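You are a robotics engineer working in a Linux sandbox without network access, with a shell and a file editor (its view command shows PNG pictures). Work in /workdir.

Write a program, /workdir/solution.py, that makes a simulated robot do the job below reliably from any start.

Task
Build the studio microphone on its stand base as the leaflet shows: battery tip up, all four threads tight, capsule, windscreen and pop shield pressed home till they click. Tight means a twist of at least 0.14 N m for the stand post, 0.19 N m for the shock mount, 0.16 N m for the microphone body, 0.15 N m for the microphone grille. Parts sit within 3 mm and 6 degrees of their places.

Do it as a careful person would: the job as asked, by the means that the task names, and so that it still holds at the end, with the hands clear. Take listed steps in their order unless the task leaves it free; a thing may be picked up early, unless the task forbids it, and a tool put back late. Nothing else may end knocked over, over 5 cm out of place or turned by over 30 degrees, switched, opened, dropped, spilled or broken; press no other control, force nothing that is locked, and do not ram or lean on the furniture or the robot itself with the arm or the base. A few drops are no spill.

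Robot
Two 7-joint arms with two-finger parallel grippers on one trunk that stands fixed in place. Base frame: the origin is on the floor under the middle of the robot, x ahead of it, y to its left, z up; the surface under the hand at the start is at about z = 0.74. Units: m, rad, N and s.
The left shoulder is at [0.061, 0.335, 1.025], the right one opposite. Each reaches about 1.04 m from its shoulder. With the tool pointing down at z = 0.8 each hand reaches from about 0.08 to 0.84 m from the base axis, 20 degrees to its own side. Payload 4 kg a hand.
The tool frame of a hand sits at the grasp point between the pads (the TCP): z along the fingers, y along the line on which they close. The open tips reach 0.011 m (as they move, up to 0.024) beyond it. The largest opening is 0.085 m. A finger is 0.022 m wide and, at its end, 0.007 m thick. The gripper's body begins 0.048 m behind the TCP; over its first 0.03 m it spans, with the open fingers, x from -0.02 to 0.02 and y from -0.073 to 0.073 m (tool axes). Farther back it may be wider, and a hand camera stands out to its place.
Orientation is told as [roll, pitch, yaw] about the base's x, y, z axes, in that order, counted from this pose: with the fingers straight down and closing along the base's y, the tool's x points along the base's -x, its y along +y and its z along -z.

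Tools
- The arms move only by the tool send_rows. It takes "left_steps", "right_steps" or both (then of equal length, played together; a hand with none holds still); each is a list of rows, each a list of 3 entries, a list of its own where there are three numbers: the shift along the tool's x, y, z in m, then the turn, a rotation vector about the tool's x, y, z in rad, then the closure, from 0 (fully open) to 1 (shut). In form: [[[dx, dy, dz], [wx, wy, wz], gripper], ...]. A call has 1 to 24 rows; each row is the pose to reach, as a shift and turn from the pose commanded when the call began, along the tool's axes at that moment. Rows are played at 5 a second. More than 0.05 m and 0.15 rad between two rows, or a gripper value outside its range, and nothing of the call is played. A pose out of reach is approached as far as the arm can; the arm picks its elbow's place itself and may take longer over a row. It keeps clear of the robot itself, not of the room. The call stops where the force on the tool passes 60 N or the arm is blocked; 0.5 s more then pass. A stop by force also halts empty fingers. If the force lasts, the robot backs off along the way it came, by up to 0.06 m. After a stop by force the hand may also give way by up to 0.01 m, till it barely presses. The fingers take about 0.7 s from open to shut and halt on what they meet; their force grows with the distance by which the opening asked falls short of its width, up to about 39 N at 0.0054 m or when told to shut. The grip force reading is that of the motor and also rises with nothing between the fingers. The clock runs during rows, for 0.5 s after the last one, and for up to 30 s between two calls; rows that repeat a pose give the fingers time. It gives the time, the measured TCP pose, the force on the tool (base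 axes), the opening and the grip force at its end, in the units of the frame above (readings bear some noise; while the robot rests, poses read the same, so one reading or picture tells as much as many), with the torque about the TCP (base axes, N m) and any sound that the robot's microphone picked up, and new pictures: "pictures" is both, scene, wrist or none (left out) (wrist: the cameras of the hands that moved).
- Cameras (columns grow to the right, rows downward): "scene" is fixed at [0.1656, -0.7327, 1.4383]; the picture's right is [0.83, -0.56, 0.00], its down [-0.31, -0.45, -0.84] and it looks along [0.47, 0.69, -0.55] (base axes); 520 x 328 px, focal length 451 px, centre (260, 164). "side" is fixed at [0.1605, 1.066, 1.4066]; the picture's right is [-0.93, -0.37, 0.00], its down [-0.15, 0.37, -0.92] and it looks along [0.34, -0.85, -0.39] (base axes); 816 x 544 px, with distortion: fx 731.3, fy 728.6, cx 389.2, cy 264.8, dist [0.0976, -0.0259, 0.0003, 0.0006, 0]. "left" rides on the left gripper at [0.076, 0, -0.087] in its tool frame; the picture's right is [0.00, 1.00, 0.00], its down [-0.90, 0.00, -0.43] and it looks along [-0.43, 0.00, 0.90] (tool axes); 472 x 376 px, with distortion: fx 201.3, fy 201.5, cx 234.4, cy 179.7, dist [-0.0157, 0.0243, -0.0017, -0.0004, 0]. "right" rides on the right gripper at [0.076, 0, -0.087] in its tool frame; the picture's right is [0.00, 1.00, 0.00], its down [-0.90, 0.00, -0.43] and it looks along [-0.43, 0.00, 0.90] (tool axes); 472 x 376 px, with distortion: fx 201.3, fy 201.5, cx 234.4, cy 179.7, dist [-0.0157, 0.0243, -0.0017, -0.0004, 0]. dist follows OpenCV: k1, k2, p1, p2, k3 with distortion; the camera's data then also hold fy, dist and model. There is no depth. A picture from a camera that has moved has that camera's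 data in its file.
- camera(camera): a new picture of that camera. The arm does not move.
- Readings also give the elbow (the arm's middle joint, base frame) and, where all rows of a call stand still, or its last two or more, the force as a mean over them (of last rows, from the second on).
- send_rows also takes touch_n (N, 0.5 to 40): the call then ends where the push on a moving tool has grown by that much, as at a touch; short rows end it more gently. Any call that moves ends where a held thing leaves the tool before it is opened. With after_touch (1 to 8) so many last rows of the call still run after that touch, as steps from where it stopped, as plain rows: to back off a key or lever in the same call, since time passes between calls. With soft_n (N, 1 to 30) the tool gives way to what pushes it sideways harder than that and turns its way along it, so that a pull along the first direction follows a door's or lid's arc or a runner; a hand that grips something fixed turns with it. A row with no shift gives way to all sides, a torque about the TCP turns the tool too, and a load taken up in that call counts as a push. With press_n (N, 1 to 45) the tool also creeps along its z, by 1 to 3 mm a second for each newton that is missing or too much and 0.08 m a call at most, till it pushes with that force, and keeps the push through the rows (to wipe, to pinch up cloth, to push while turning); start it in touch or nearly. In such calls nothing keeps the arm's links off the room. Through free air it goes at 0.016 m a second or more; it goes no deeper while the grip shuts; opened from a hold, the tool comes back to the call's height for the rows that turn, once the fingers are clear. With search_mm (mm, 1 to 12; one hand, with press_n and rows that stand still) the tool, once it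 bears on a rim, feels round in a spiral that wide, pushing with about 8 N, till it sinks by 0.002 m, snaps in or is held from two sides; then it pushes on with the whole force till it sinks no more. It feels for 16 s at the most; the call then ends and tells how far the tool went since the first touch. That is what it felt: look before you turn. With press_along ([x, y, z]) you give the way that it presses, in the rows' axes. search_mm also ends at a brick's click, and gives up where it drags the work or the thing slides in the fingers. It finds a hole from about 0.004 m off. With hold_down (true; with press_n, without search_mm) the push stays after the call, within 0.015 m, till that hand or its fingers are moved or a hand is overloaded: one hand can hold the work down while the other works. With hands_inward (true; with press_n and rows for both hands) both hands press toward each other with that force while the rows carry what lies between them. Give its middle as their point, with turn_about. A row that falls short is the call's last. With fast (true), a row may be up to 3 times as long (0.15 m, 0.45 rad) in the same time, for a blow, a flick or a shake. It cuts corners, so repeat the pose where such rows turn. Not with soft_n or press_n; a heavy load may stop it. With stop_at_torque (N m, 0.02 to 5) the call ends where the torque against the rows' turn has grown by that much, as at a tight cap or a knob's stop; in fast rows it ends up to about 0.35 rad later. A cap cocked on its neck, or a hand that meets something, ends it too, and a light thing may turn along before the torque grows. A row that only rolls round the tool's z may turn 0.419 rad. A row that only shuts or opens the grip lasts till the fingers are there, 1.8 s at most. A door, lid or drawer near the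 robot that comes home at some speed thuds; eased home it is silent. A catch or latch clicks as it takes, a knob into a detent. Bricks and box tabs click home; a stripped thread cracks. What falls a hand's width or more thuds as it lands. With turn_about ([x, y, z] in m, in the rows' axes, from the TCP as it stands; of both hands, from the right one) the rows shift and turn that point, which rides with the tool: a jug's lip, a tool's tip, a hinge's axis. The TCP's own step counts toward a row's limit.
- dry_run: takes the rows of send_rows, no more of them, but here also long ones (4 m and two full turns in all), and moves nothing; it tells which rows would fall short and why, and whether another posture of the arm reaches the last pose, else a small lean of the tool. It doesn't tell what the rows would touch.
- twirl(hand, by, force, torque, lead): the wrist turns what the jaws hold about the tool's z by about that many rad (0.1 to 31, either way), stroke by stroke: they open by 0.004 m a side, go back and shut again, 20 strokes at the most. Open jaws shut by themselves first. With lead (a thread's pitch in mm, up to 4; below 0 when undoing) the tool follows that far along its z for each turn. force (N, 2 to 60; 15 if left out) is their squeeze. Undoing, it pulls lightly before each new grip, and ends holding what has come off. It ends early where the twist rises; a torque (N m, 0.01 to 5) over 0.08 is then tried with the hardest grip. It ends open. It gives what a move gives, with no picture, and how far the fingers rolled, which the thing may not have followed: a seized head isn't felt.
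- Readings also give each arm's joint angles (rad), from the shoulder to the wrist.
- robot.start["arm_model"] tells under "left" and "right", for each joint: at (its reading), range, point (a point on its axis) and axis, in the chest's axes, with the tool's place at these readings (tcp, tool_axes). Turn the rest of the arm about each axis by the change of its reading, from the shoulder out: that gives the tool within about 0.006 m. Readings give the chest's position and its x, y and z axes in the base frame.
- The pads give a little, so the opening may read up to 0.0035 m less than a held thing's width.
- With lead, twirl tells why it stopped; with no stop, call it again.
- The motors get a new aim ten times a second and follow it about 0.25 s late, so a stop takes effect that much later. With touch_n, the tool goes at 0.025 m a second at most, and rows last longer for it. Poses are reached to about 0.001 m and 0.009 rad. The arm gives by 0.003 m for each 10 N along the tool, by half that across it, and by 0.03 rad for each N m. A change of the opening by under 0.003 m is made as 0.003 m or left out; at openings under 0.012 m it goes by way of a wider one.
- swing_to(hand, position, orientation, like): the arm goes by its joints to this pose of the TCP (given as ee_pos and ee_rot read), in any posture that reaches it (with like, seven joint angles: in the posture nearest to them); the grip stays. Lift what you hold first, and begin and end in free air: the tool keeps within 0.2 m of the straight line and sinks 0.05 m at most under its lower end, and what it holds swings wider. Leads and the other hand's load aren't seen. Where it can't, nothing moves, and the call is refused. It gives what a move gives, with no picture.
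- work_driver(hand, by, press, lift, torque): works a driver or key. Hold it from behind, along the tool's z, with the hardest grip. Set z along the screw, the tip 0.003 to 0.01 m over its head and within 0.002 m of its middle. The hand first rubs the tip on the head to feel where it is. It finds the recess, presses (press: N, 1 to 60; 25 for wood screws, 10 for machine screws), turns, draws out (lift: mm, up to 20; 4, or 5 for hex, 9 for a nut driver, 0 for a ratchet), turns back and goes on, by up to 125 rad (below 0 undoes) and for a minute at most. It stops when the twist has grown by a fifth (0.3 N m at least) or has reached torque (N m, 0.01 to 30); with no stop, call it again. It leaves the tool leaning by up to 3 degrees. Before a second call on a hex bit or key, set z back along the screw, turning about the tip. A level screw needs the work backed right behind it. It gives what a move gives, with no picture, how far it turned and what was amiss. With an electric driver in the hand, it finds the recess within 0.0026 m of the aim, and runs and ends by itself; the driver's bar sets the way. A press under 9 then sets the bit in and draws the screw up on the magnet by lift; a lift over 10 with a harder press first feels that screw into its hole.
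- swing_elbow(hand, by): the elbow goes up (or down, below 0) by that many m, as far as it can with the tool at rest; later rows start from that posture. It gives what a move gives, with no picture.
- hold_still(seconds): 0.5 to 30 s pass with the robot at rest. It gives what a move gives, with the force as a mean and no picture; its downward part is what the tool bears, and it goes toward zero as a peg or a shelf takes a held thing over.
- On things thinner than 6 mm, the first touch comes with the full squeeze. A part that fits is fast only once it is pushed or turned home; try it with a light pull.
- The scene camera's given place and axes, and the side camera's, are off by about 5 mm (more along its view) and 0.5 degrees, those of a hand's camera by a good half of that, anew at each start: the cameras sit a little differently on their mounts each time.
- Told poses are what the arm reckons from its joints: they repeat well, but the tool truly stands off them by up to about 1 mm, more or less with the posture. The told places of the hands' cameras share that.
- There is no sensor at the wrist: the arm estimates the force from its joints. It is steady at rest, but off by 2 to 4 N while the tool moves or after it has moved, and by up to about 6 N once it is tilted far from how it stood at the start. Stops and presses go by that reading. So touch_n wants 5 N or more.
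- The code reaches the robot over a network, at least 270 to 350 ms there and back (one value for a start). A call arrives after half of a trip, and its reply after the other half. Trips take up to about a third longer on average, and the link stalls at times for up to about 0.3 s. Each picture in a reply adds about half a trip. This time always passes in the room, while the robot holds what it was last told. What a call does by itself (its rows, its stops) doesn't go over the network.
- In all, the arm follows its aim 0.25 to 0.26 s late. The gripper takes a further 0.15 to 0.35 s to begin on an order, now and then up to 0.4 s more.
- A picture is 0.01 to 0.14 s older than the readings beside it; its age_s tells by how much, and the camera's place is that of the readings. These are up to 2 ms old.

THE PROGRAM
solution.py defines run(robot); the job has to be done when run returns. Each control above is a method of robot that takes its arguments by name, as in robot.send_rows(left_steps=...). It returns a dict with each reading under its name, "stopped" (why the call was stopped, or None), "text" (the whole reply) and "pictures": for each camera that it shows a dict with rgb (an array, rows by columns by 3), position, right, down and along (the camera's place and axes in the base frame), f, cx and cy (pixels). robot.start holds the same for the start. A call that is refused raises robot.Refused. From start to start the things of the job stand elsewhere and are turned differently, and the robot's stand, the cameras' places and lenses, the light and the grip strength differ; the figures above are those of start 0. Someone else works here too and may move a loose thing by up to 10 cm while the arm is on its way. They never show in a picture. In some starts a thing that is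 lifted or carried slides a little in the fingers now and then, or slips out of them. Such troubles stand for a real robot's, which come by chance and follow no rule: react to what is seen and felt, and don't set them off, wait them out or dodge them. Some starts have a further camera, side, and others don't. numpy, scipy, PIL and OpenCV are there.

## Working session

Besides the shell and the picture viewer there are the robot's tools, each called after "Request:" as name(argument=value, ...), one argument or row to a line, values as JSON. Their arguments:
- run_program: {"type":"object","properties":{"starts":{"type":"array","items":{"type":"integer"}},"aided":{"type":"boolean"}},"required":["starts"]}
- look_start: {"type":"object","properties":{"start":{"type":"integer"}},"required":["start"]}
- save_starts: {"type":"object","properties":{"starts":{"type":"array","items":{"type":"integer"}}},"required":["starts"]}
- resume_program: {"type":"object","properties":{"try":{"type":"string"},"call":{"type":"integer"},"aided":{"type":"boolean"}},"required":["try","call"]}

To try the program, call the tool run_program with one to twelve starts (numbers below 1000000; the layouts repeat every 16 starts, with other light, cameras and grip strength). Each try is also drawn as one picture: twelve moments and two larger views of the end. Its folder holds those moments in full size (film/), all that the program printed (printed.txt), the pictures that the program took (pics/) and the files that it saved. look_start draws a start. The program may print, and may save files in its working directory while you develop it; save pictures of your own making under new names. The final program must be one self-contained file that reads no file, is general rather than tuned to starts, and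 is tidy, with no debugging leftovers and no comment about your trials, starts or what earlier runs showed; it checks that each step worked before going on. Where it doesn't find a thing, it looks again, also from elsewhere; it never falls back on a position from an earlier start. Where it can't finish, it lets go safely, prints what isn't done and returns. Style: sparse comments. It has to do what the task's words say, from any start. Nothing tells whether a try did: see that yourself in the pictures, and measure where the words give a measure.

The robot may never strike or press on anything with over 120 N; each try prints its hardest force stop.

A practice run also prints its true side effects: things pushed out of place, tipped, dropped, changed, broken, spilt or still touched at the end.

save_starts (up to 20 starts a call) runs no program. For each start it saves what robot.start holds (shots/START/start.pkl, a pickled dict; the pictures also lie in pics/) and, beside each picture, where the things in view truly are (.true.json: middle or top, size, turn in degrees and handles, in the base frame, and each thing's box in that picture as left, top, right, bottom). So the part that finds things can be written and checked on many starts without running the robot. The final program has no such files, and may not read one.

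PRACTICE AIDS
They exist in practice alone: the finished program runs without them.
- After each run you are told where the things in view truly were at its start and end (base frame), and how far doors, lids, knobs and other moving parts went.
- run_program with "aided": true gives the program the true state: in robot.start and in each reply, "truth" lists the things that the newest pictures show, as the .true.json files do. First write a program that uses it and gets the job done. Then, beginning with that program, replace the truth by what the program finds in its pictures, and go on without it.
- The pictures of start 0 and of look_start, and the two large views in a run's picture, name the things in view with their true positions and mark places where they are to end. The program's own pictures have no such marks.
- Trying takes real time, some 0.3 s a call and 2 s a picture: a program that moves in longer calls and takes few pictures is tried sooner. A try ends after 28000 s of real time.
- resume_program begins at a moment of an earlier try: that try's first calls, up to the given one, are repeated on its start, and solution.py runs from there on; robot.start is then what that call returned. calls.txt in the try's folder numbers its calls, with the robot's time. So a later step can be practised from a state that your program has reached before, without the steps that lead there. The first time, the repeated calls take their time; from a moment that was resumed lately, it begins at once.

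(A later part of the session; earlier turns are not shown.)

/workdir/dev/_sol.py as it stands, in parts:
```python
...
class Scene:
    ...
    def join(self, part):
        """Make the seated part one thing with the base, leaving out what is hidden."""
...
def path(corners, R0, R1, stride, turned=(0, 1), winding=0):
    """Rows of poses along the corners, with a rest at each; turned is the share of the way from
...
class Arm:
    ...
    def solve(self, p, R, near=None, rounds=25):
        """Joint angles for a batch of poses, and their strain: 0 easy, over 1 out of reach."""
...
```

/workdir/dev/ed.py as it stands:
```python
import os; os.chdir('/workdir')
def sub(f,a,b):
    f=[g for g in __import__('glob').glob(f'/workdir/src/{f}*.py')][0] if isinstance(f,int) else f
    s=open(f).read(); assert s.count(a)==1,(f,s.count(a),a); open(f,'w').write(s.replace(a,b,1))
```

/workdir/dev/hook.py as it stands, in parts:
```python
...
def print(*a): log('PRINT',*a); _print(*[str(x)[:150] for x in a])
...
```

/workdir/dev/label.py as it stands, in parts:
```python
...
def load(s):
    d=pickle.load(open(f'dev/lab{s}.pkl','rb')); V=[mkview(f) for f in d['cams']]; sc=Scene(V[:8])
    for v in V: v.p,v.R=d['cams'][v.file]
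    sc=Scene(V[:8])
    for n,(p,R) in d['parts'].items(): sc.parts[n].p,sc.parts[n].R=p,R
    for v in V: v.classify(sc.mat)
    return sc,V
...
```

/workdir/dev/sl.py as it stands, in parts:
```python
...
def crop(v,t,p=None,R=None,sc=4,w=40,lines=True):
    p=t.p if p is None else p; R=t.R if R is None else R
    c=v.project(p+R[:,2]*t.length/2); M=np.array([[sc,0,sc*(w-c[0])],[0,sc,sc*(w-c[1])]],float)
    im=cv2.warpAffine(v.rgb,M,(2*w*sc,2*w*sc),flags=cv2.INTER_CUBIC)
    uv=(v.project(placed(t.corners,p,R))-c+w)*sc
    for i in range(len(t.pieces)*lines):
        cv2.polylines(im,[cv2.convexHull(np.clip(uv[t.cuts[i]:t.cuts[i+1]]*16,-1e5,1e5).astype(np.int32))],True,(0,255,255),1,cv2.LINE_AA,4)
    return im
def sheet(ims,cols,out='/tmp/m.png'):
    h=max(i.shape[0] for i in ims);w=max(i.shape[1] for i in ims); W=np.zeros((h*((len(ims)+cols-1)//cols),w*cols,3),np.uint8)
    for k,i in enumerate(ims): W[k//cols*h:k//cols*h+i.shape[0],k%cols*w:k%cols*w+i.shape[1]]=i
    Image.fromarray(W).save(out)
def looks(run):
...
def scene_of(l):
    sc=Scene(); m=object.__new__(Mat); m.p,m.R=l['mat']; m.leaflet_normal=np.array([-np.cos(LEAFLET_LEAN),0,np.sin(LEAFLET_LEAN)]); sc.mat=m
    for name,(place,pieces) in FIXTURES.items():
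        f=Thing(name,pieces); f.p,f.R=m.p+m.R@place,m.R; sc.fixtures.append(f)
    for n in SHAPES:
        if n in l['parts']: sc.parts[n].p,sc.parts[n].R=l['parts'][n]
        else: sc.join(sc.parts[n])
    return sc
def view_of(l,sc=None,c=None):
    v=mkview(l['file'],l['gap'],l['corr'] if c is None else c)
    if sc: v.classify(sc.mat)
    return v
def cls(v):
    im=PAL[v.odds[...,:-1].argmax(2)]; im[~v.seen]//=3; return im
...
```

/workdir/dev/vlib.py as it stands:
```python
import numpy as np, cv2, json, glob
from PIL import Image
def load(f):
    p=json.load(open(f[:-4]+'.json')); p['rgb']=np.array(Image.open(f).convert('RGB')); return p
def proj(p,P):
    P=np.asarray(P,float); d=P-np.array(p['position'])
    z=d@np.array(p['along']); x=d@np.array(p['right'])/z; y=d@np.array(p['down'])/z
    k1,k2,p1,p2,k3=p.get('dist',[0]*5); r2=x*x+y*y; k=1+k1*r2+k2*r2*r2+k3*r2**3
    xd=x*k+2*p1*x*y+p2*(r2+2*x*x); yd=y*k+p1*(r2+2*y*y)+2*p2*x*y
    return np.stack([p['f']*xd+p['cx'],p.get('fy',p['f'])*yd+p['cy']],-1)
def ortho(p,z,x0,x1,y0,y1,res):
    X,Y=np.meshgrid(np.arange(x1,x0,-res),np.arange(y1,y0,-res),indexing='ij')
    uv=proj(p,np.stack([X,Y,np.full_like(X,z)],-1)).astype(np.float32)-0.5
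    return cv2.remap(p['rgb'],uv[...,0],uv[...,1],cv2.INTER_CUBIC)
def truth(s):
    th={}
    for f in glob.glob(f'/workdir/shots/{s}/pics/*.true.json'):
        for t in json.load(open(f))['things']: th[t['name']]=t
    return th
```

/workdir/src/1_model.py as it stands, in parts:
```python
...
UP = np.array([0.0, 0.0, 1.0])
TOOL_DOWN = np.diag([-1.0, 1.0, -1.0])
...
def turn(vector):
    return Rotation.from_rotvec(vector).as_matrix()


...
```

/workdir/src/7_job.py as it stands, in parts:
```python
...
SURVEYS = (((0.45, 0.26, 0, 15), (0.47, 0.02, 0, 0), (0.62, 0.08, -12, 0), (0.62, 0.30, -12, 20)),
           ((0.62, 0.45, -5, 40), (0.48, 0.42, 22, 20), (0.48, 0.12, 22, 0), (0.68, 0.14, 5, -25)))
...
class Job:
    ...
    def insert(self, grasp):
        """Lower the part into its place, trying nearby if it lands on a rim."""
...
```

```bash
cd /workdir; cut -c1-170 runs/022_start1/log.txt; tail -1 runs/022_start2/log.txt; cut -c1-170 runs/022_start3/log.txt | tail -12
```

```text
  0    0 == step post
  0    0 survey for: ['base', 'post', 'shock mount', 'body', 'battery', 'capsule', 'grille', 'windscreen', 'pop shield']
 22   53 review 1 base at (437.5 -69.8 767.7) tilt 8 err (-1.5 -2.8 1.7) dtilt -2 dyaw 3.3 q 3.3 
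 24   56 review 2 base at (437.5 -68.8 767.2) tilt 8 err (-1.5 -1.8 1.2) dtilt -2 dyaw 3.3 q 3.4 
 25   60 pick base r S a0 lean 8 m12 cost 1.6
 34   80     touch at +13.7 F [  0.3   0.5 -15.5]
 37   86 set base (324.8 -40.4 740.0)
 55  129 calib left (1.6 -4.2 8.0 -5.0 4.5 9.6) at (327.0 -40.2 758.0) tilt 0 err (-1.0 -0.2 0.0) dtilt 0 dyaw 0.5
 71  168 calib right (2.6 -0.2 -2.4 0.8 -7.2 5.0) at (326.9 -40.6 758.0) tilt 0 err (-1.1 -0.6 0.0) dtilt 0 dyaw 1.3
 76  182 tower at (326.9 -40.4 758.0) tilt 0 err (-1.1 -0.4 0.0) dtilt 0 dyaw 0.6
 79  191 review 1 post at (486.4 -210.6 763.0) tilt 90 err (-0.6 -0.6 0.0) dtilt -0 q 2.1 
 81  195 review 2 post at (486.4 -210.6 763.0) tilt 90 err (-0.6 -0.6 0.0) dtilt 0 q 2.1 
 82  199 pick post r S a68 lean 26 m12 cost 3.8
 93  224     touch at +11.6 F [ 2.1 -0.4  3.2]
 96  230 set post (498.7 -84.8 752.0)
100  240 review 1 post at (499.0 -85.8 778.0) tilt 0 err (-0.0 -0.8 0.0) dtilt 0 q 1.5 
102  245 review 2 post at (498.7 -85.8 778.0) tilt 0 err (-0.3 -0.8 0.0) dtilt 0 q 1.5 
103  250 pick post r F a0 lean 0 m12 cost 0.1
115  273 hold q 1.3 (2.8 1.2 1.0) [ 0.3  2.2 -0. ] | model  (-0.2 0.1 -0.1) dtilt -1 | base q 3.2 (-0.3 -0.4 0.0)
119  280     touch at +8.7 F [2.8 1.6 0.3]
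120  339     twirl 12.6 None [-0.13, 0.02, -0.12] []
121  389     twirl 6.1 the twist at the wrist rose to the torque asked for [-0.08, -0.23, 0.03] []
127  401     touch at +7.0 F [-0.6  1.   1.9]
129  405 felt (-0.0)
129  405 == step shock mount
134  419 tower at (327.2 -40.4 758.0) tilt 0 err (-0.8 -0.4 0.0) dtilt 0 dyaw -0.5
140  439 review 1 shock mount at (655.2 230.7 768.9) tilt 3 err (-0.8 -0.3 -0.1) dtilt 3 q 2.3 
142  444 review 2 shock mount at (655.9 230.7 768.6) tilt 2 err (-0.1 -0.3 -0.4) dtilt 2 q 2.5 
143  449 pick shock mount l S a0 lean 2 m12 cost 1.9
152  470     touch at +12.0 F [-1.   0.7  1.2]
155  475 set shock mount (500.7 -4.8 752.0)
159  490 review 1 shock mount at (500.0 -4.6 769.0) tilt 0 err (0.0 -0.6 0.0) dtilt 0 q 2.9 
161  497 review 2 shock mount at (500.3 -4.6 769.0) tilt 0 err (0.3 -0.6 0.0) dtilt 0 q 2.9 
162  501 pick shock mount r F a0 lean 0 m12 cost 0.0
175  528 hold q 2.5 (2.6 1.1 1.3) [-0.   1.5 -0. ] | model  (-0.1 0.2 0.2) dtilt -0 | base q 2.8 (-0.7 0.2 0.0)
179  535     touch at +8.7 F [ 4.5  0.8 -3. ]
180  596     twirl 12.6 None [-0.11, 0.12, 0.04] []
181  638     twirl 6.1 the twist at the wrist rose to the torque asked for [0.22, 0.07, 0.04] []
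187  650     touch at +5.3 F [1.2 0.6 1.6]
189  654 felt (-1.7)
189  654 == step body
194  666 tower at (327.4 -42.7 758.0) tilt 0 err (-0.6 -0.7 0.0) dtilt 0 dyaw -0.1
198  681 review 1 body at (643.9 138.7 774.0) tilt 90 err (-0.1 -1.3 0.0) dtilt -1 q 3.2 
200  685 review 2 body at (643.9 138.7 774.0) tilt 90 err (-0.1 -1.3 0.0) dtilt -1 q 3.1 
201  690 pick body l S a62 lean 31 m12 cost 2.6
212  716     touch at +11.9 F [-1.4  3.6 -1.9]
215  721 set body (504.8 155.1 752.0)
219  739 review 1 body at (503.2 153.2 791.0) tilt 0 err (-0.8 -0.8 0.0) dtilt 0 q 2.9 
221  747 review 2 body at (502.7 153.4 791.0) tilt 0 err (-1.3 -0.6 0.0) dtilt 0 q 2.9 
222  753 pick body r S a0 lean 0 m12 cost 1.8
231  772     touch at +12.1 F [ 1.8  1.4 -1.6]
234  777 set body (500.7 -4.8 752.0)
236  783 review 1 body at (502.7 -4.8 791.0) tilt 0 err (0.7 0.2 0.0) dtilt 0 q 2.9 
238  790 review 2 body at (502.5 -5.3 791.0) tilt 0 err (0.5 -0.3 0.0) dtilt 0 q 2.9 
239  796 pick body r F a0 lean 0 m12 cost 0.0
251  821 hold q 2.3 (-0.3 0.7 -0.2) [ 0.1 -2.  -0. ] | model  (-0.8 -0.2 0.4) dtilt -1 | base q 2.9 (0.4 1.5 0.0)
255  829     touch at +8.1 F [ 0.5  0.3 -4.1]
256  883     twirl 12.6 None [-0.06, 0.14, -0.19] []
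257  927     twirl 6.2 the twist at the wrist rose to the torque asked for [0.07, -0.19, -0.17] []
263  939     touch at +6.5 F [1.1 0.2 0.8]
265  943 felt (-0.5)
265  943 == step battery
270  955 tower at (326.7 -42.2 758.0) tilt 0 err (-1.3 -0.2 0.0) dtilt 0 dyaw 0.3
272  962 review 1 battery at (632.9 -224.0 777.0) tilt 0 err (-1.1 -0.0 0.0) dtilt 0 q 2.9 
274  967 review 2 battery at (632.9 -223.5 777.0) tilt 0 err (-1.1 0.5 0.0) dtilt 0 q 2.9 
275  973 pick battery r F a0 lean 0 m12 cost 0.0
285  996 hold q 1.7 (1.9 0.4 -0.0) [-0.1  1.6 -0. ] | model  (-0.5 -0.6 -0.7) dtilt -0 | base q 2.8 (1.1 0.2 0.0)
288 1005     touch at +3.0 F [ 0.9 -0.7  0. ]
294 1018     touch at +6.7 F [0.6 0.4 0.3]
296 1022 felt (-0.3)
296 1022 == step capsule
301 1036 tower at (326.9 -42.5 758.0) tilt 0 err (-1.1 -0.5 0.0) dtilt 0 dyaw -1.5
305 1047 review 1 capsule at (589.5 -54.5 765.2) tilt 90 err (-0.5 -0.5 0.2) dtilt 0 q 2.8 
309 1059 review 2 capsule at (589.5 -54.5 765.2) tilt 90 err (-0.5 -0.5 0.2) dtilt 0 q 2.8 
310 1063 pick capsule r L a105 lean 15 m12 cost 4.7
319 1084     touch at +11.9 F [0.4 1.3 0.3]
322 1089 set capsule (491.2 -30.1 765.2)
325 1099 review 1 capsule at (497.7 -44.8 765.2) tilt 90 err (-1.3 0.2 0.2) dtilt 0 q 2.9 
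327 1103 review 2 capsule at (497.7 -44.8 765.2) tilt 90 err (-1.3 0.2 0.2) dtilt 0 q 3.0 
328 1107 pick capsule r S a62 lean 28 m12 cost 2.3
338 1132     touch at +11.9 F [ 0.9 -0.5  1.8]
341 1137 set capsule (499.7 -44.8 752.0)
345 1148 review 1 capsule at (499.2 -43.8 769.0) tilt 0 err (0.2 1.2 0.0) dtilt 0 q 1.7 
348 1156 review 2 capsule at (499.2 -43.8 769.0) tilt 0 err (0.2 1.2 0.0) dtilt 0 q 1.5 
349 1160 pick capsule r F a0 lean 0 m12 cost 0.1
361 1185 hold q 2.1 (-0.9 0.7 -0.0) [ 0.1 -1.7 -0. ] | model  (-0.9 -0.5 -0.5) dtilt -1 | base q 2.8 (0.7 0.4 0.0)
365 1193     touch at +5.1 F [0.2 1.3 1.2]
371 1205     touch at +7.9 F [-0.3  0.4  0.8]
372 1208     send_rows ['heard: snap']
372 1208     press 25.2 (327.7 -41.6 960.7) [-2.1 -2.8 24.1]
374 1211     touch at +6.8 F [0.2 0.6 0.3]
376 1214 felt (-0.2)
376 1214 == step grille
381 1228 tower at (326.9 -42.5 758.0) tilt 0 err (-1.1 -0.5 0.0) dtilt 0 dyaw -1.7
384 1239 review 1 grille at (610.0 -130.7 773.4) tilt 90 err (-1.0 4.3 -0.6) dtilt -1 q 2.7 
386 1243 review 2 grille at (609.0 -132.2 773.4) tilt 90 err (-2.0 2.8 -0.6) dtilt -1 q 2.6 
387 1247 pick grille r S a62 lean 28 m12 cost 2.0
397 1272     touch at +9.4 F [3.8 0.3 0.9]
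400 1278 set grille (499.7 -44.8 752.0)
402 1287 review 1 grille at (499.3 -47.6 780.0) tilt 0 err (-0.7 -2.6 0.0) dtilt 0 q 2.5 
405 1296 review 2 grille at (499.3 -47.1 780.0) tilt 0 err (-0.7 -2.1 0.0) dtilt 0 q 2.4 
406 1302 pick grille r F a0 lean 0 m12 cost 0.0
418 1328 hold q 1.7 (6.7 1.5 -15.2) [-0.2  3.3  0. ] | model  (-0.3 0.4 -0.1) dtilt 0 | base q 2.5 (0.7 0.4 0.0)
422 1338     touch at +6.7 F [1.6 2.  0.2]
423 1402     twirl 12.6 None [-0.11, -0.23, -0.07] []
424 1447     twirl 6.2 the twist at the wrist rose to the torque asked for [-0.13, -0.23, -0.12] []
430 1458     touch at +6.7 F [1.3 1.2 1.3]
432 1462 felt (-0.3)
432 1462 == step windscreen
437 1476 tower at (326.1 -42.0 758.0) tilt 0 err (0.1 0.0 0.0) dtilt 0 dyaw 0.1
440 1488 review 1 windscreen at (530.4 -300.8 779.9) tilt 1 err (-1.6 0.2 0.9) dtilt 1 q 3.7 
443 1495 review 2 windscreen at (530.4 -301.3 779.9) tilt 1 err (-1.6 -0.3 0.9) dtilt 1 q 3.7 
444 1499 pick windscreen r S a0 lean 1 m12 cost 1.6
448 1507     gap 52.9 F [-0.5  1.3  0.6]
451 1515     send_rows ['stopped in row 11 (right hand): the held thing left the tool; the commanded pose is now the measured one']
455 1522 set windscreen (584.6 -247.0 752.0)
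460 1537 review 1 windscreen at (583.6 -244.8 779.5) tilt 0 err (-1.4 1.2 0.5) dtilt 0 q 3.5 
462 1541 review 2 windscreen at (583.6 -245.3 779.5) tilt 0 err (-1.4 0.7 0.5) dtilt 0 q 3.5 
463 1545 pick windscreen r F a0 lean 0 m12 cost 0.0
469 1556     gap 52.9 F [-0.8  1.9  0.7]
472 1563     gap 52.5 F [1.2 1.4 1.8]
475 1570 hold q 3.3 (-3.6 0.1 4.9) [-0.  -4.3  0. ] | model  (-0.2 -0.4 -0.2) dtilt 0 | base q 2.2 (0.0 0.8 0.0)
480 1583     send_rows ['heard: snap']
480 1583     touch at +3.4 F [0.7 2.6 0.6]
486 1593     touch at +7.1 F [-0.3  1.7  2.2]
488 1597 felt (0.1)
488 1597 == step pop shield
494 1617 tower at (326.1 -42.0 758.0) tilt 0 err (0.1 0.0 0.0) dtilt 0 dyaw -1.3
497 1625 review 1 pop shield at (572.9 183.0 860.9) tilt 3 err (-1.1 -1.0 -0.1) dtilt -1 q 1.7 
499 1628 review 1 pop shield at (571.1 181.9 860.9) tilt 2 err (-2.9 -2.1 -0.1) dtilt -2 q 0.7 
501 1631 review 2 pop shield at (571.3 181.4 860.9) tilt 2 err (-2.7 -2.6 -0.1) dtilt -2 q 0.8 
502 1634 pick pop shield l F a0 lean 2 m12 cost 0.3
512 1654 hold q 2.0 (3.8 -2.6 -0.0) [0.6 1.  0. ] | model  (3.5 -0.0 0.0) dtilt -1 | base q 3.2 (0.7 0.4 0.0)
516 1661     touch at +22.1 F [-0.4  0.8 -0.4]
521 1668     touch at +22.1 F [-0.2  0.  -0.5]
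526 1676     touch at +22.4 F [-0.7 -0.1 -0.9]
531 1683     touch at +22.0 F [-0.7 -0.4 -1.2]
536 1691     touch at +5.9 F [ 0.9 -0.6  0.3]
537 1694     send_rows ['heard: snap']
537 1694     press 27.200000000000003 (354.8 -90.2 981.0) [-1.5  3.6 26.9]
543 1710     touch at +6.6 F [ 1.1 -0.2 -0.1]
545 1713 felt (-0.4)
546 1719 end real 818 cpu 107
706 1942 end real 925 cpu 209
 39   81     send_rows ['right hand out of reach, approached as far as the arm can: row 2 (row 2: joint 1 at its end (1 is at the shoulder); short by 0.01 ']
 41   83     send_rows ['right hand out of reach, approached as far as the arm can: row 2 (row 2: joint 1 at its end (1 is at the shoulder); short by 0.01 ']
 42   84 PRINT the right arm did not get there
 42   84 == step post
 42   84 survey for: ['base', 'post', 'shock mount', 'body', 'battery', 'capsule', 'grille', 'windscreen', 'pop shield']
 56  119     send_rows ['right hand out of reach, approached as far as the arm can: row 10 (row 10: joint 1 at its end (1 is at the shoulder); short by 0.0']
 58  122     send_rows ['right hand out of reach, approached as far as the arm can: row 2 (row 2: joint 1 at its end (1 is at the shoulder); short by 0.01 ']
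 60  124     send_rows ['right hand out of reach, approached as far as the arm can: row 2 (row 2: joint 1 at its end (1 is at the shoulder); short by 0.011']
 62  127     send_rows ['right hand out of reach, approached as far as the arm can: row 2 (row 2: joint 1 at its end (1 is at the shoulder); short by 0.01 ']
 63  128 PRINT the right arm did not get there
 65  136 PRINT Not fitted: post, shock mount, body, battery, capsule, grille, windscreen, pop shield
 65  136 end real 44 cpu 2
```

```bash
cd /workdir; cut -c1-170 runs/022_start2/log.txt | sed -n '/== step body/,$p' | grep -v "touch at" | head -40; cut -c1-170 runs/022_start2/log.txt | sed -n '/== step body/,$p' | grep "touch at" | head -26 | awk '{printf "%s ",$5}'; cut -c1-200 runs/022_start3/log.txt | head -5; head -30 runs/022_start3/calls.txt | cut -c1-100
```

```text
203  667 == step body
208  679 tower at (421.9 -30.9 758.0) tilt 0 err (-0.1 -0.9 0.0) dtilt 0 dyaw -0.9
211  688 review 1 body at (756.0 205.4 774.0) tilt 90 err (-0.0 -1.6 0.0) dtilt -1 q 3.1 
213  693 review 2 body at (755.5 205.9 774.0) tilt 90 err (-0.5 -1.1 0.0) dtilt -1 q 3.2 
214  697 pick body r S a55 lean 45 m12 cost 2.9
227  728 set body (602.5 -12.8 752.0)
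230  738 review 1 body at (600.0 -13.3 791.0) tilt 0 err (0.0 -1.3 0.0) dtilt 0 q 2.6 
232  744 review 2 body at (600.0 -12.8 791.0) tilt 0 err (0.0 -0.8 0.0) dtilt 0 q 2.7 
233  750 pick body r F a0 lean 0 m12 cost 0.0
246  777 hold q 2.3 (0.2 0.2 2.9) [ 0.1 -2.3 -0. ] | model  (0.1 -1.0 4.6) dtilt -0 | base q 2.7 (0.2 -0.9 0.0)
351  922 PRINT the body did not go in
351  922 PRINT there is no room for the body
355  928 == step body
360  941 tower at (421.9 -30.9 758.0) tilt 0 err (-0.1 0.1 0.0) dtilt 0 dyaw 0.2
362  949 review 1 body at (445.0 -4.9 793.1) tilt 24 err (23.0 26.1 -74.9) dtilt 24 q 1.5 
364  959 review 2 body at (271.9 103.6 779.0) tilt 0 err (-150.1 134.6 -89.0) dtilt 0 q 1.4 
366  966 review 1 body at (272.9 58.8 779.0) tilt 180 err (-149.1 89.8 -89.0) dtilt 180 q 0.6 
368  972 review 2 body at (281.5 61.8 779.0) tilt 180 err (-140.5 92.8 -89.0) dtilt 180 q 1.1 
369  978 pick body r L a145 lean 35 m12 cost 4.6
372  986 PRINT the fingers did not close on the body
379 1004 review 1 body at (279.4 -235.3 779.0) tilt 0 err (-142.6 -204.3 -89.0) dtilt 0 q 0.8 
383 1021 review 1 body at (152.2 -138.5 779.0) tilt 0 err (-269.8 -107.5 -89.0) dtilt 0 q 1.1 
387 1040 review 2 body at (249.7 -98.8 779.0) tilt 0 err (-172.3 -67.8 -89.0) dtilt 0 q 1.5 
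389 1048 review 1 body at (283.1 -273.7 779.0) tilt 0 err (-138.9 -242.7 -89.0) dtilt 0 q 0.9 
394 1067 review 1 body at (184.5 -139.6 779.0) tilt 0 err (-237.5 -108.6 -89.0) dtilt 0 q 1.3 
399 1087 review 2 body at (187.5 -137.3 779.0) tilt 0 err (-234.5 -106.3 -89.0) dtilt 0 q 1.3 
400 1092 pick body r S a30 lean 30 m12 cost 2.0
404 1100 PRINT the fingers did not close on the body
410 1118 review 1 body at (172.7 -139.4 779.0) tilt 180 err (-249.3 -108.4 -89.0) dtilt 180 q 0.9 
415 1136 review 2 body at (321.4 -162.2 779.0) tilt 180 err (-100.6 -131.2 -89.0) dtilt 180 q 1.4 
417 1143 review 2 body at (316.5 -185.9 779.0) tilt 180 err (-105.5 -154.9 -89.0) dtilt 180 q 1.8 
418 1150 pick body r L a145 lean 35 m12 cost 4.7
424 1161 PRINT the fingers did not close on the body
430 1176 review 1 body at (253.9 -185.4 779.0) tilt 0 err (-168.1 -154.4 -89.0) dtilt 0 q 1.0 
435 1193 review 1 body at (260.2 -393.2 779.0) tilt 0 err (-161.8 -362.2 -89.0) dtilt 0 q 1.2 
441 1212 review 2 body at (259.9 -400.2 779.0) tilt 0 err (-162.1 -369.2 -89.0) dtilt 0 q 1.1 
442 1217 pick body r S a30 lean 30 m12 cost 2.0
448 1229 PRINT the fingers did not close on the body
456 1251 review 1 body at (159.1 -333.8 779.0) tilt 180 err (-262.9 -302.8 -89.0) dtilt 180 q 1.6 
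459 1263 review 2 body at (177.1 -208.1 779.0) tilt 0 err (-244.9 -177.1 -89.0) dtilt 0 q 1.7 
+13.5 +12.7 +12.8 +12.9 +12.8 +13.1 +13.1 +13.2 +13.4 +13.6 +18.4 +14.9 +14.9 +13.8 +18.9 +19.9 +27.4 +27.6 +27.0 +27.3 +26.9 +27.1 +172.2   0    0 == step post
  0    0 survey for: ['base', 'post', 'shock mount', 'body', 'battery', 'capsule', 'grille', 'windscreen', 'pop shield']
 14   32     send_rows ['right hand out of reach, approached as far as the arm can: row 10 (row 10: joint 1 at its end (1 is at the shoulder); short by 0.0']
 16   35     send_rows ['right hand out of reach, approached as far as the arm can: row 2 (row 2: joint 1 at its end (1 is at the shoulder); short by 0.01 ']
 18   37     send_rows ['right hand out of reach, approached as far as the arm can: row 2 (row 2: joint 1 at its end (1 is at the shoulder); short by 0.01 ']
1 4.3 s send_rows
2 7.0 s swing_elbow
3 9.9 s send_rows
4 10.2 s camera
5 13.6 s send_rows
6 14.0 s camera
7 17.0 s send_rows
8 17.3 s camera
9 20.3 s send_rows
10 20.6 s camera
11 24.4 s send_rows
12 28.5 s send_rows
13 28.8 s camera
14 32.2 s send_rows
15 33.3 s swing_elbow
16 34.6 s send_rows
17 35.8 s swing_elbow
18 37.2 s send_rows
19 38.3 s swing_elbow
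20 39.6 s send_rows
21 40.8 s swing_elbow
22 45.6 s send_rows
23 48.9 s swing_elbow
24 53.0 s send_rows
25 53.3 s camera
26 56.7 s send_rows
27 57.0 s camera
28 60.1 s send_rows
29 60.4 s camera
30 63.4 s send_rows
```

View /workdir/runs/022_start1/film.png

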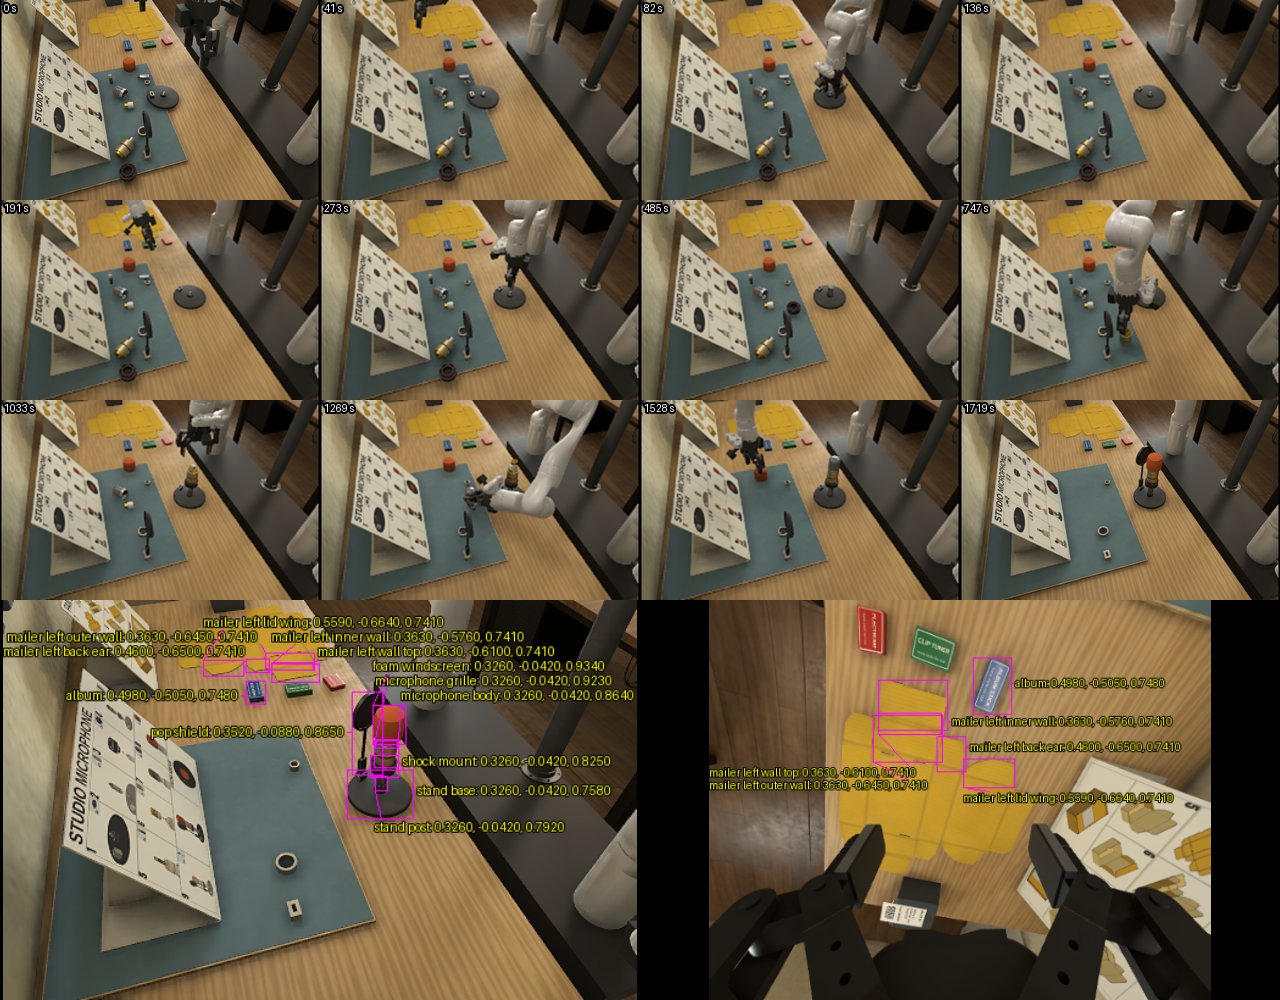

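```bash
cd /workdir; export OMP_NUM_THREADS=1 OPENBLAS_NUM_THREADS=1; cut -c1-150 runs/022_start2/log.txt | sed '/== step body/q' | grep -E "touch|hold|pick|felt|stopped"; cat > /tmp/a.py <<'E'
import sys; sys.path.insert(0,'/workdir/dev')
from sl import *
np.set_printoptions(precision=2,suppress=True,linewidth=200)
class RB: pass
for s in (0,1,2,3,5,7,11):
    rb=RB(); rb.start=pickle.load(open(f'/workdir/shots/{s}/start.pkl','rb')); a=Arm(rb,'right'); l=Arm(rb,'left')
    print(s,np.array(rb.start['chest position']),a.p,a.q,l.p,l.q[:3])
print(a.limits,a.pivots,a.axes,sep='\n')
for x,y,pitch,yaw in SURVEYS[0]+SURVEYS[1]:
    R=Rotation.from_euler("yz",[pitch,-yaw],degrees=True).as_matrix()@TOOL_DOWN; print(x,y,*a.solve(np.array([[x,-y,1.02]]),R[None]))
print(*a.solve(np.array([[.46,-.6,1.1]]),(turn(-UP*1.3)@TOOL_DOWN)[None]))
for n in (22,42):
    try: st=pickle.load(open(f'/workdir/runs/022_start3/state{n:03d}.pkl','rb')); print(n,st['arms']['right']['q'],st['arms']['right']['p'])
    except Exception as e: print(e)
E
python3 /tmp/a.py; ls runs/022_start3/*.pkl
```

```text
 26   66 pick base r S a0 lean 0 m12 cost 1.5
 36   90     touch at +12.7 F [ -3.6   2.2 -13.4]
 85  206 pick post r L a105 lean 21 m7 cost 5.2
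 94  226     touch at +12.3 F [-0.6  1.1  1.3]
104  250 pick post r S a62 lean 28 m12 cost 2.5
114  275     touch at +11.1 F [ 0.4 -0.9 -0.7]
124  303 pick post r F a0 lean 0 m12 cost 0.0
133  323 hold q 1.1 (3.4 -0.9 -0.0) [0.  2.5 0. ] | model  (0.5 -0.2 -0.1) dtilt 0 | base q 3.2 (0.4 0.0 0.0)
137  330     touch at +8.8 F [0.1 1.5 0.9]
145  431     touch at +7.0 F [-1.6  1.8  2.1]
147  435 felt (-0.0)
158  467 pick shock mount l S a0 lean 0 m12 cost 1.8
165  484     touch at +11.2 F [-1.  -0.1  0.5]
176  516 pick shock mount r F a0 lean 0 m12 cost 0.0
189  543 hold q 2.6 (3.7 0.4 1.2) [-0.1  1.2  0. ] | model  (0.4 0.9 -0.1) dtilt 1 | base q 2.7 (0.4 0.0 0.0)
193  550     touch at +8.5 F [0.  3.3 0.7]
201  664     touch at +5.0 F [-2.9  0.2  0.9]
203  667 felt (-2.0)
0 [0.   0.   1.02] [ 0.36 -0.1   1.17] [ 0.6   0.16 -0.06  1.29  0.01  1.69  2.49] [0.42 0.19 1.15] [ 0.1   0.19 -0.35]
1 [-0.    0.    1.02] [ 0.47 -0.27  1.08] [-0.64  0.5  -1.25  1.45  0.48  1.52  2.54] [0.43 0.15 1.13] [ 0.01  0.29 -0.61]
2 [-0.   -0.    1.02] [ 0.45 -0.11  1.07] [ 0.18  0.36 -0.49  1.38  0.17  1.44  2.48] [0.48 0.25 1.07] [-0.41  0.41 -0.9 ]
3 [-0.    0.    1.02] [ 0.37 -0.28  1.15] [ 1.97 -0.44  1.22  1.55  0.42  1.73  2.42] [0.45 0.11 1.12] [ 0.24  0.35 -0.43]
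5 [0.   0.   1.02] [ 0.36 -0.12  1.16] [ 0.55  0.12 -0.07  1.38  0.01  1.64  2.52] [0.39 0.24 1.14] [ 0.07  0.08 -0.22]
7 [-0.   -0.    1.02] [ 0.44 -0.33  1.11] [-0.92  0.53 -1.56  1.47  0.54  1.65  2.56] [0.46 0.06 1.14] [ 0.49  0.41 -0.18]
11 [-0.    0.    1.02] [ 0.4  -0.23  1.12] [-0.74  0.31 -1.36  1.5   0.3   1.57  2.53] [0.43 0.17 1.07] [-0.34  0.39 -1.08]
[[-3.05 -2.2  -3.05  0.03 -3.05 -2.04 -3.05]
 [ 3.05  2.2   3.05  2.53  3.05  2.04  3.05]]
[[ 0.06 -0.33  0.9 ]
 [ 0.06 -0.33  1.02]
 [ 0.1  -0.38  1.23]
 [ 0.14 -0.42  1.43]
 [ 0.31 -0.29  1.43]
 [ 0.4  -0.23  1.43]
 [ 0.4  -0.23  1.26]]
[[ 0.    0.    1.  ]
 [ 0.67  0.74  0.  ]
 [-0.22  0.2  -0.95]
 [-0.55  0.78  0.3 ]
 [-0.82 -0.57 -0.  ]
 [-0.57  0.82  0.  ]
 [ 0.   -0.    1.  ]]
0.45 0.26 [[ 0.17  0.24 -0.    1.67  0.    1.23  2.71]] [0.09]
0.47 0.02 [[ 0.65  0.51  0.    1.26 -0.    1.37  2.5 ]] [0.]
0.62 0.08 [[0.47 0.62 0.01 1.1  0.09 1.24 2.66]] [0.02]
0.62 0.3 [[0.11 0.49 0.01 1.32 0.09 1.14 2.66]] [0.03]
0.62 0.45 [[-0.19  0.6   0.01  1.11  0.04  1.35  2.63]] [0.]
0.48 0.42 [[-0.25  0.6  -0.01  1.18 -0.04  1.74  3.03]] [1.54]
0.48 0.12 [[ 0.35  0.68 -0.04  1.04 -0.12  1.78  2.75]] [0.3]
0.68 0.14 [[ 0.3   1.11  0.04  0.08 -0.02  2.03 -3.  ]] [3.95]
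[[-0.6   0.41  0.    1.16 -0.    1.57  2.44]] [0.]
[Errno 2] No such file or directory: '/workdir/runs/022_start3/state022.pkl'
42 [ 3.06 -0.86  1.68  1.34  0.85  1.62  1.86] [ 0.47 -0.04  1.02]
runs/022_start3/looks.pkl
runs/022_start3/state000.pkl
runs/022_start3/state021.pkl
runs/022_start3/state042.pkl
```

```bash
cd /workdir; export OMP_NUM_THREADS=1 OPENBLAS_NUM_THREADS=1; python3 - <<'E'
import sys; sys.path.insert(0,'/workdir/dev')
from ed import sub
sub('dev/sl.py','''        else: sc.join(sc.parts[n])
''','''        else: sc.join(sc.parts[n])
    if l['n']>60: sc.fitted.append(sc.base)
''')
E
cat > /tmp/a.py <<'E'
import sys; sys.path.insert(0,'/workdir/dev')
from sl import *
L=looks('022_start1'); ims=[]
ns=[n for n in L if n>494]; print(ns)
for n in ns:
    sc=scene_of(L[ns[2]] if n<505 else L[n]); v=view_of(L[n],sc); t=sc.parts['pop shield']
    ims.append(crop(v,t,sc=3,w=70,lines=True)); print(L[n]['truth'].get('pop shield'))
for n in ns:
    sc=scene_of(L[ns[2]] if n<505 else L[n]); v=view_of(L[n],sc); t=sc.parts['pop shield']; v.rgb=cls(v)
    ims.append(crop(v,t,sc=3,w=70,lines=False))
sheet(ims,4)
E
python3 /tmp/a.py
```

```text
[497, 499, 501, 512]
{'name': 'pop shield', 'centre': [0.574, 0.184, 0.861], 'size': [0.08, 0.012, 0.218], 'yaw': -91.0, 'tilt': 4, 'foot_top_z': [0.752, 0.97]}
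{'name': 'pop shield', 'centre': [0.574, 0.184, 0.861], 'size': [0.08, 0.012, 0.218], 'yaw': -91.0, 'tilt': 4, 'foot_top_z': [0.752, 0.97]}
{'name': 'pop shield', 'centre': [0.574, 0.184, 0.861], 'size': [0.08, 0.012, 0.218], 'yaw': -91.0, 'tilt': 4, 'foot_top_z': [0.752, 0.97]}
{'name': 'pop shield', 'centre': [0.348, -0.091, 0.903], 'size': [0.08, 0.012, 0.218], 'yaw': 28.0, 'tilt': 1, 'foot_top_z': [0.794, 1.012]}
```

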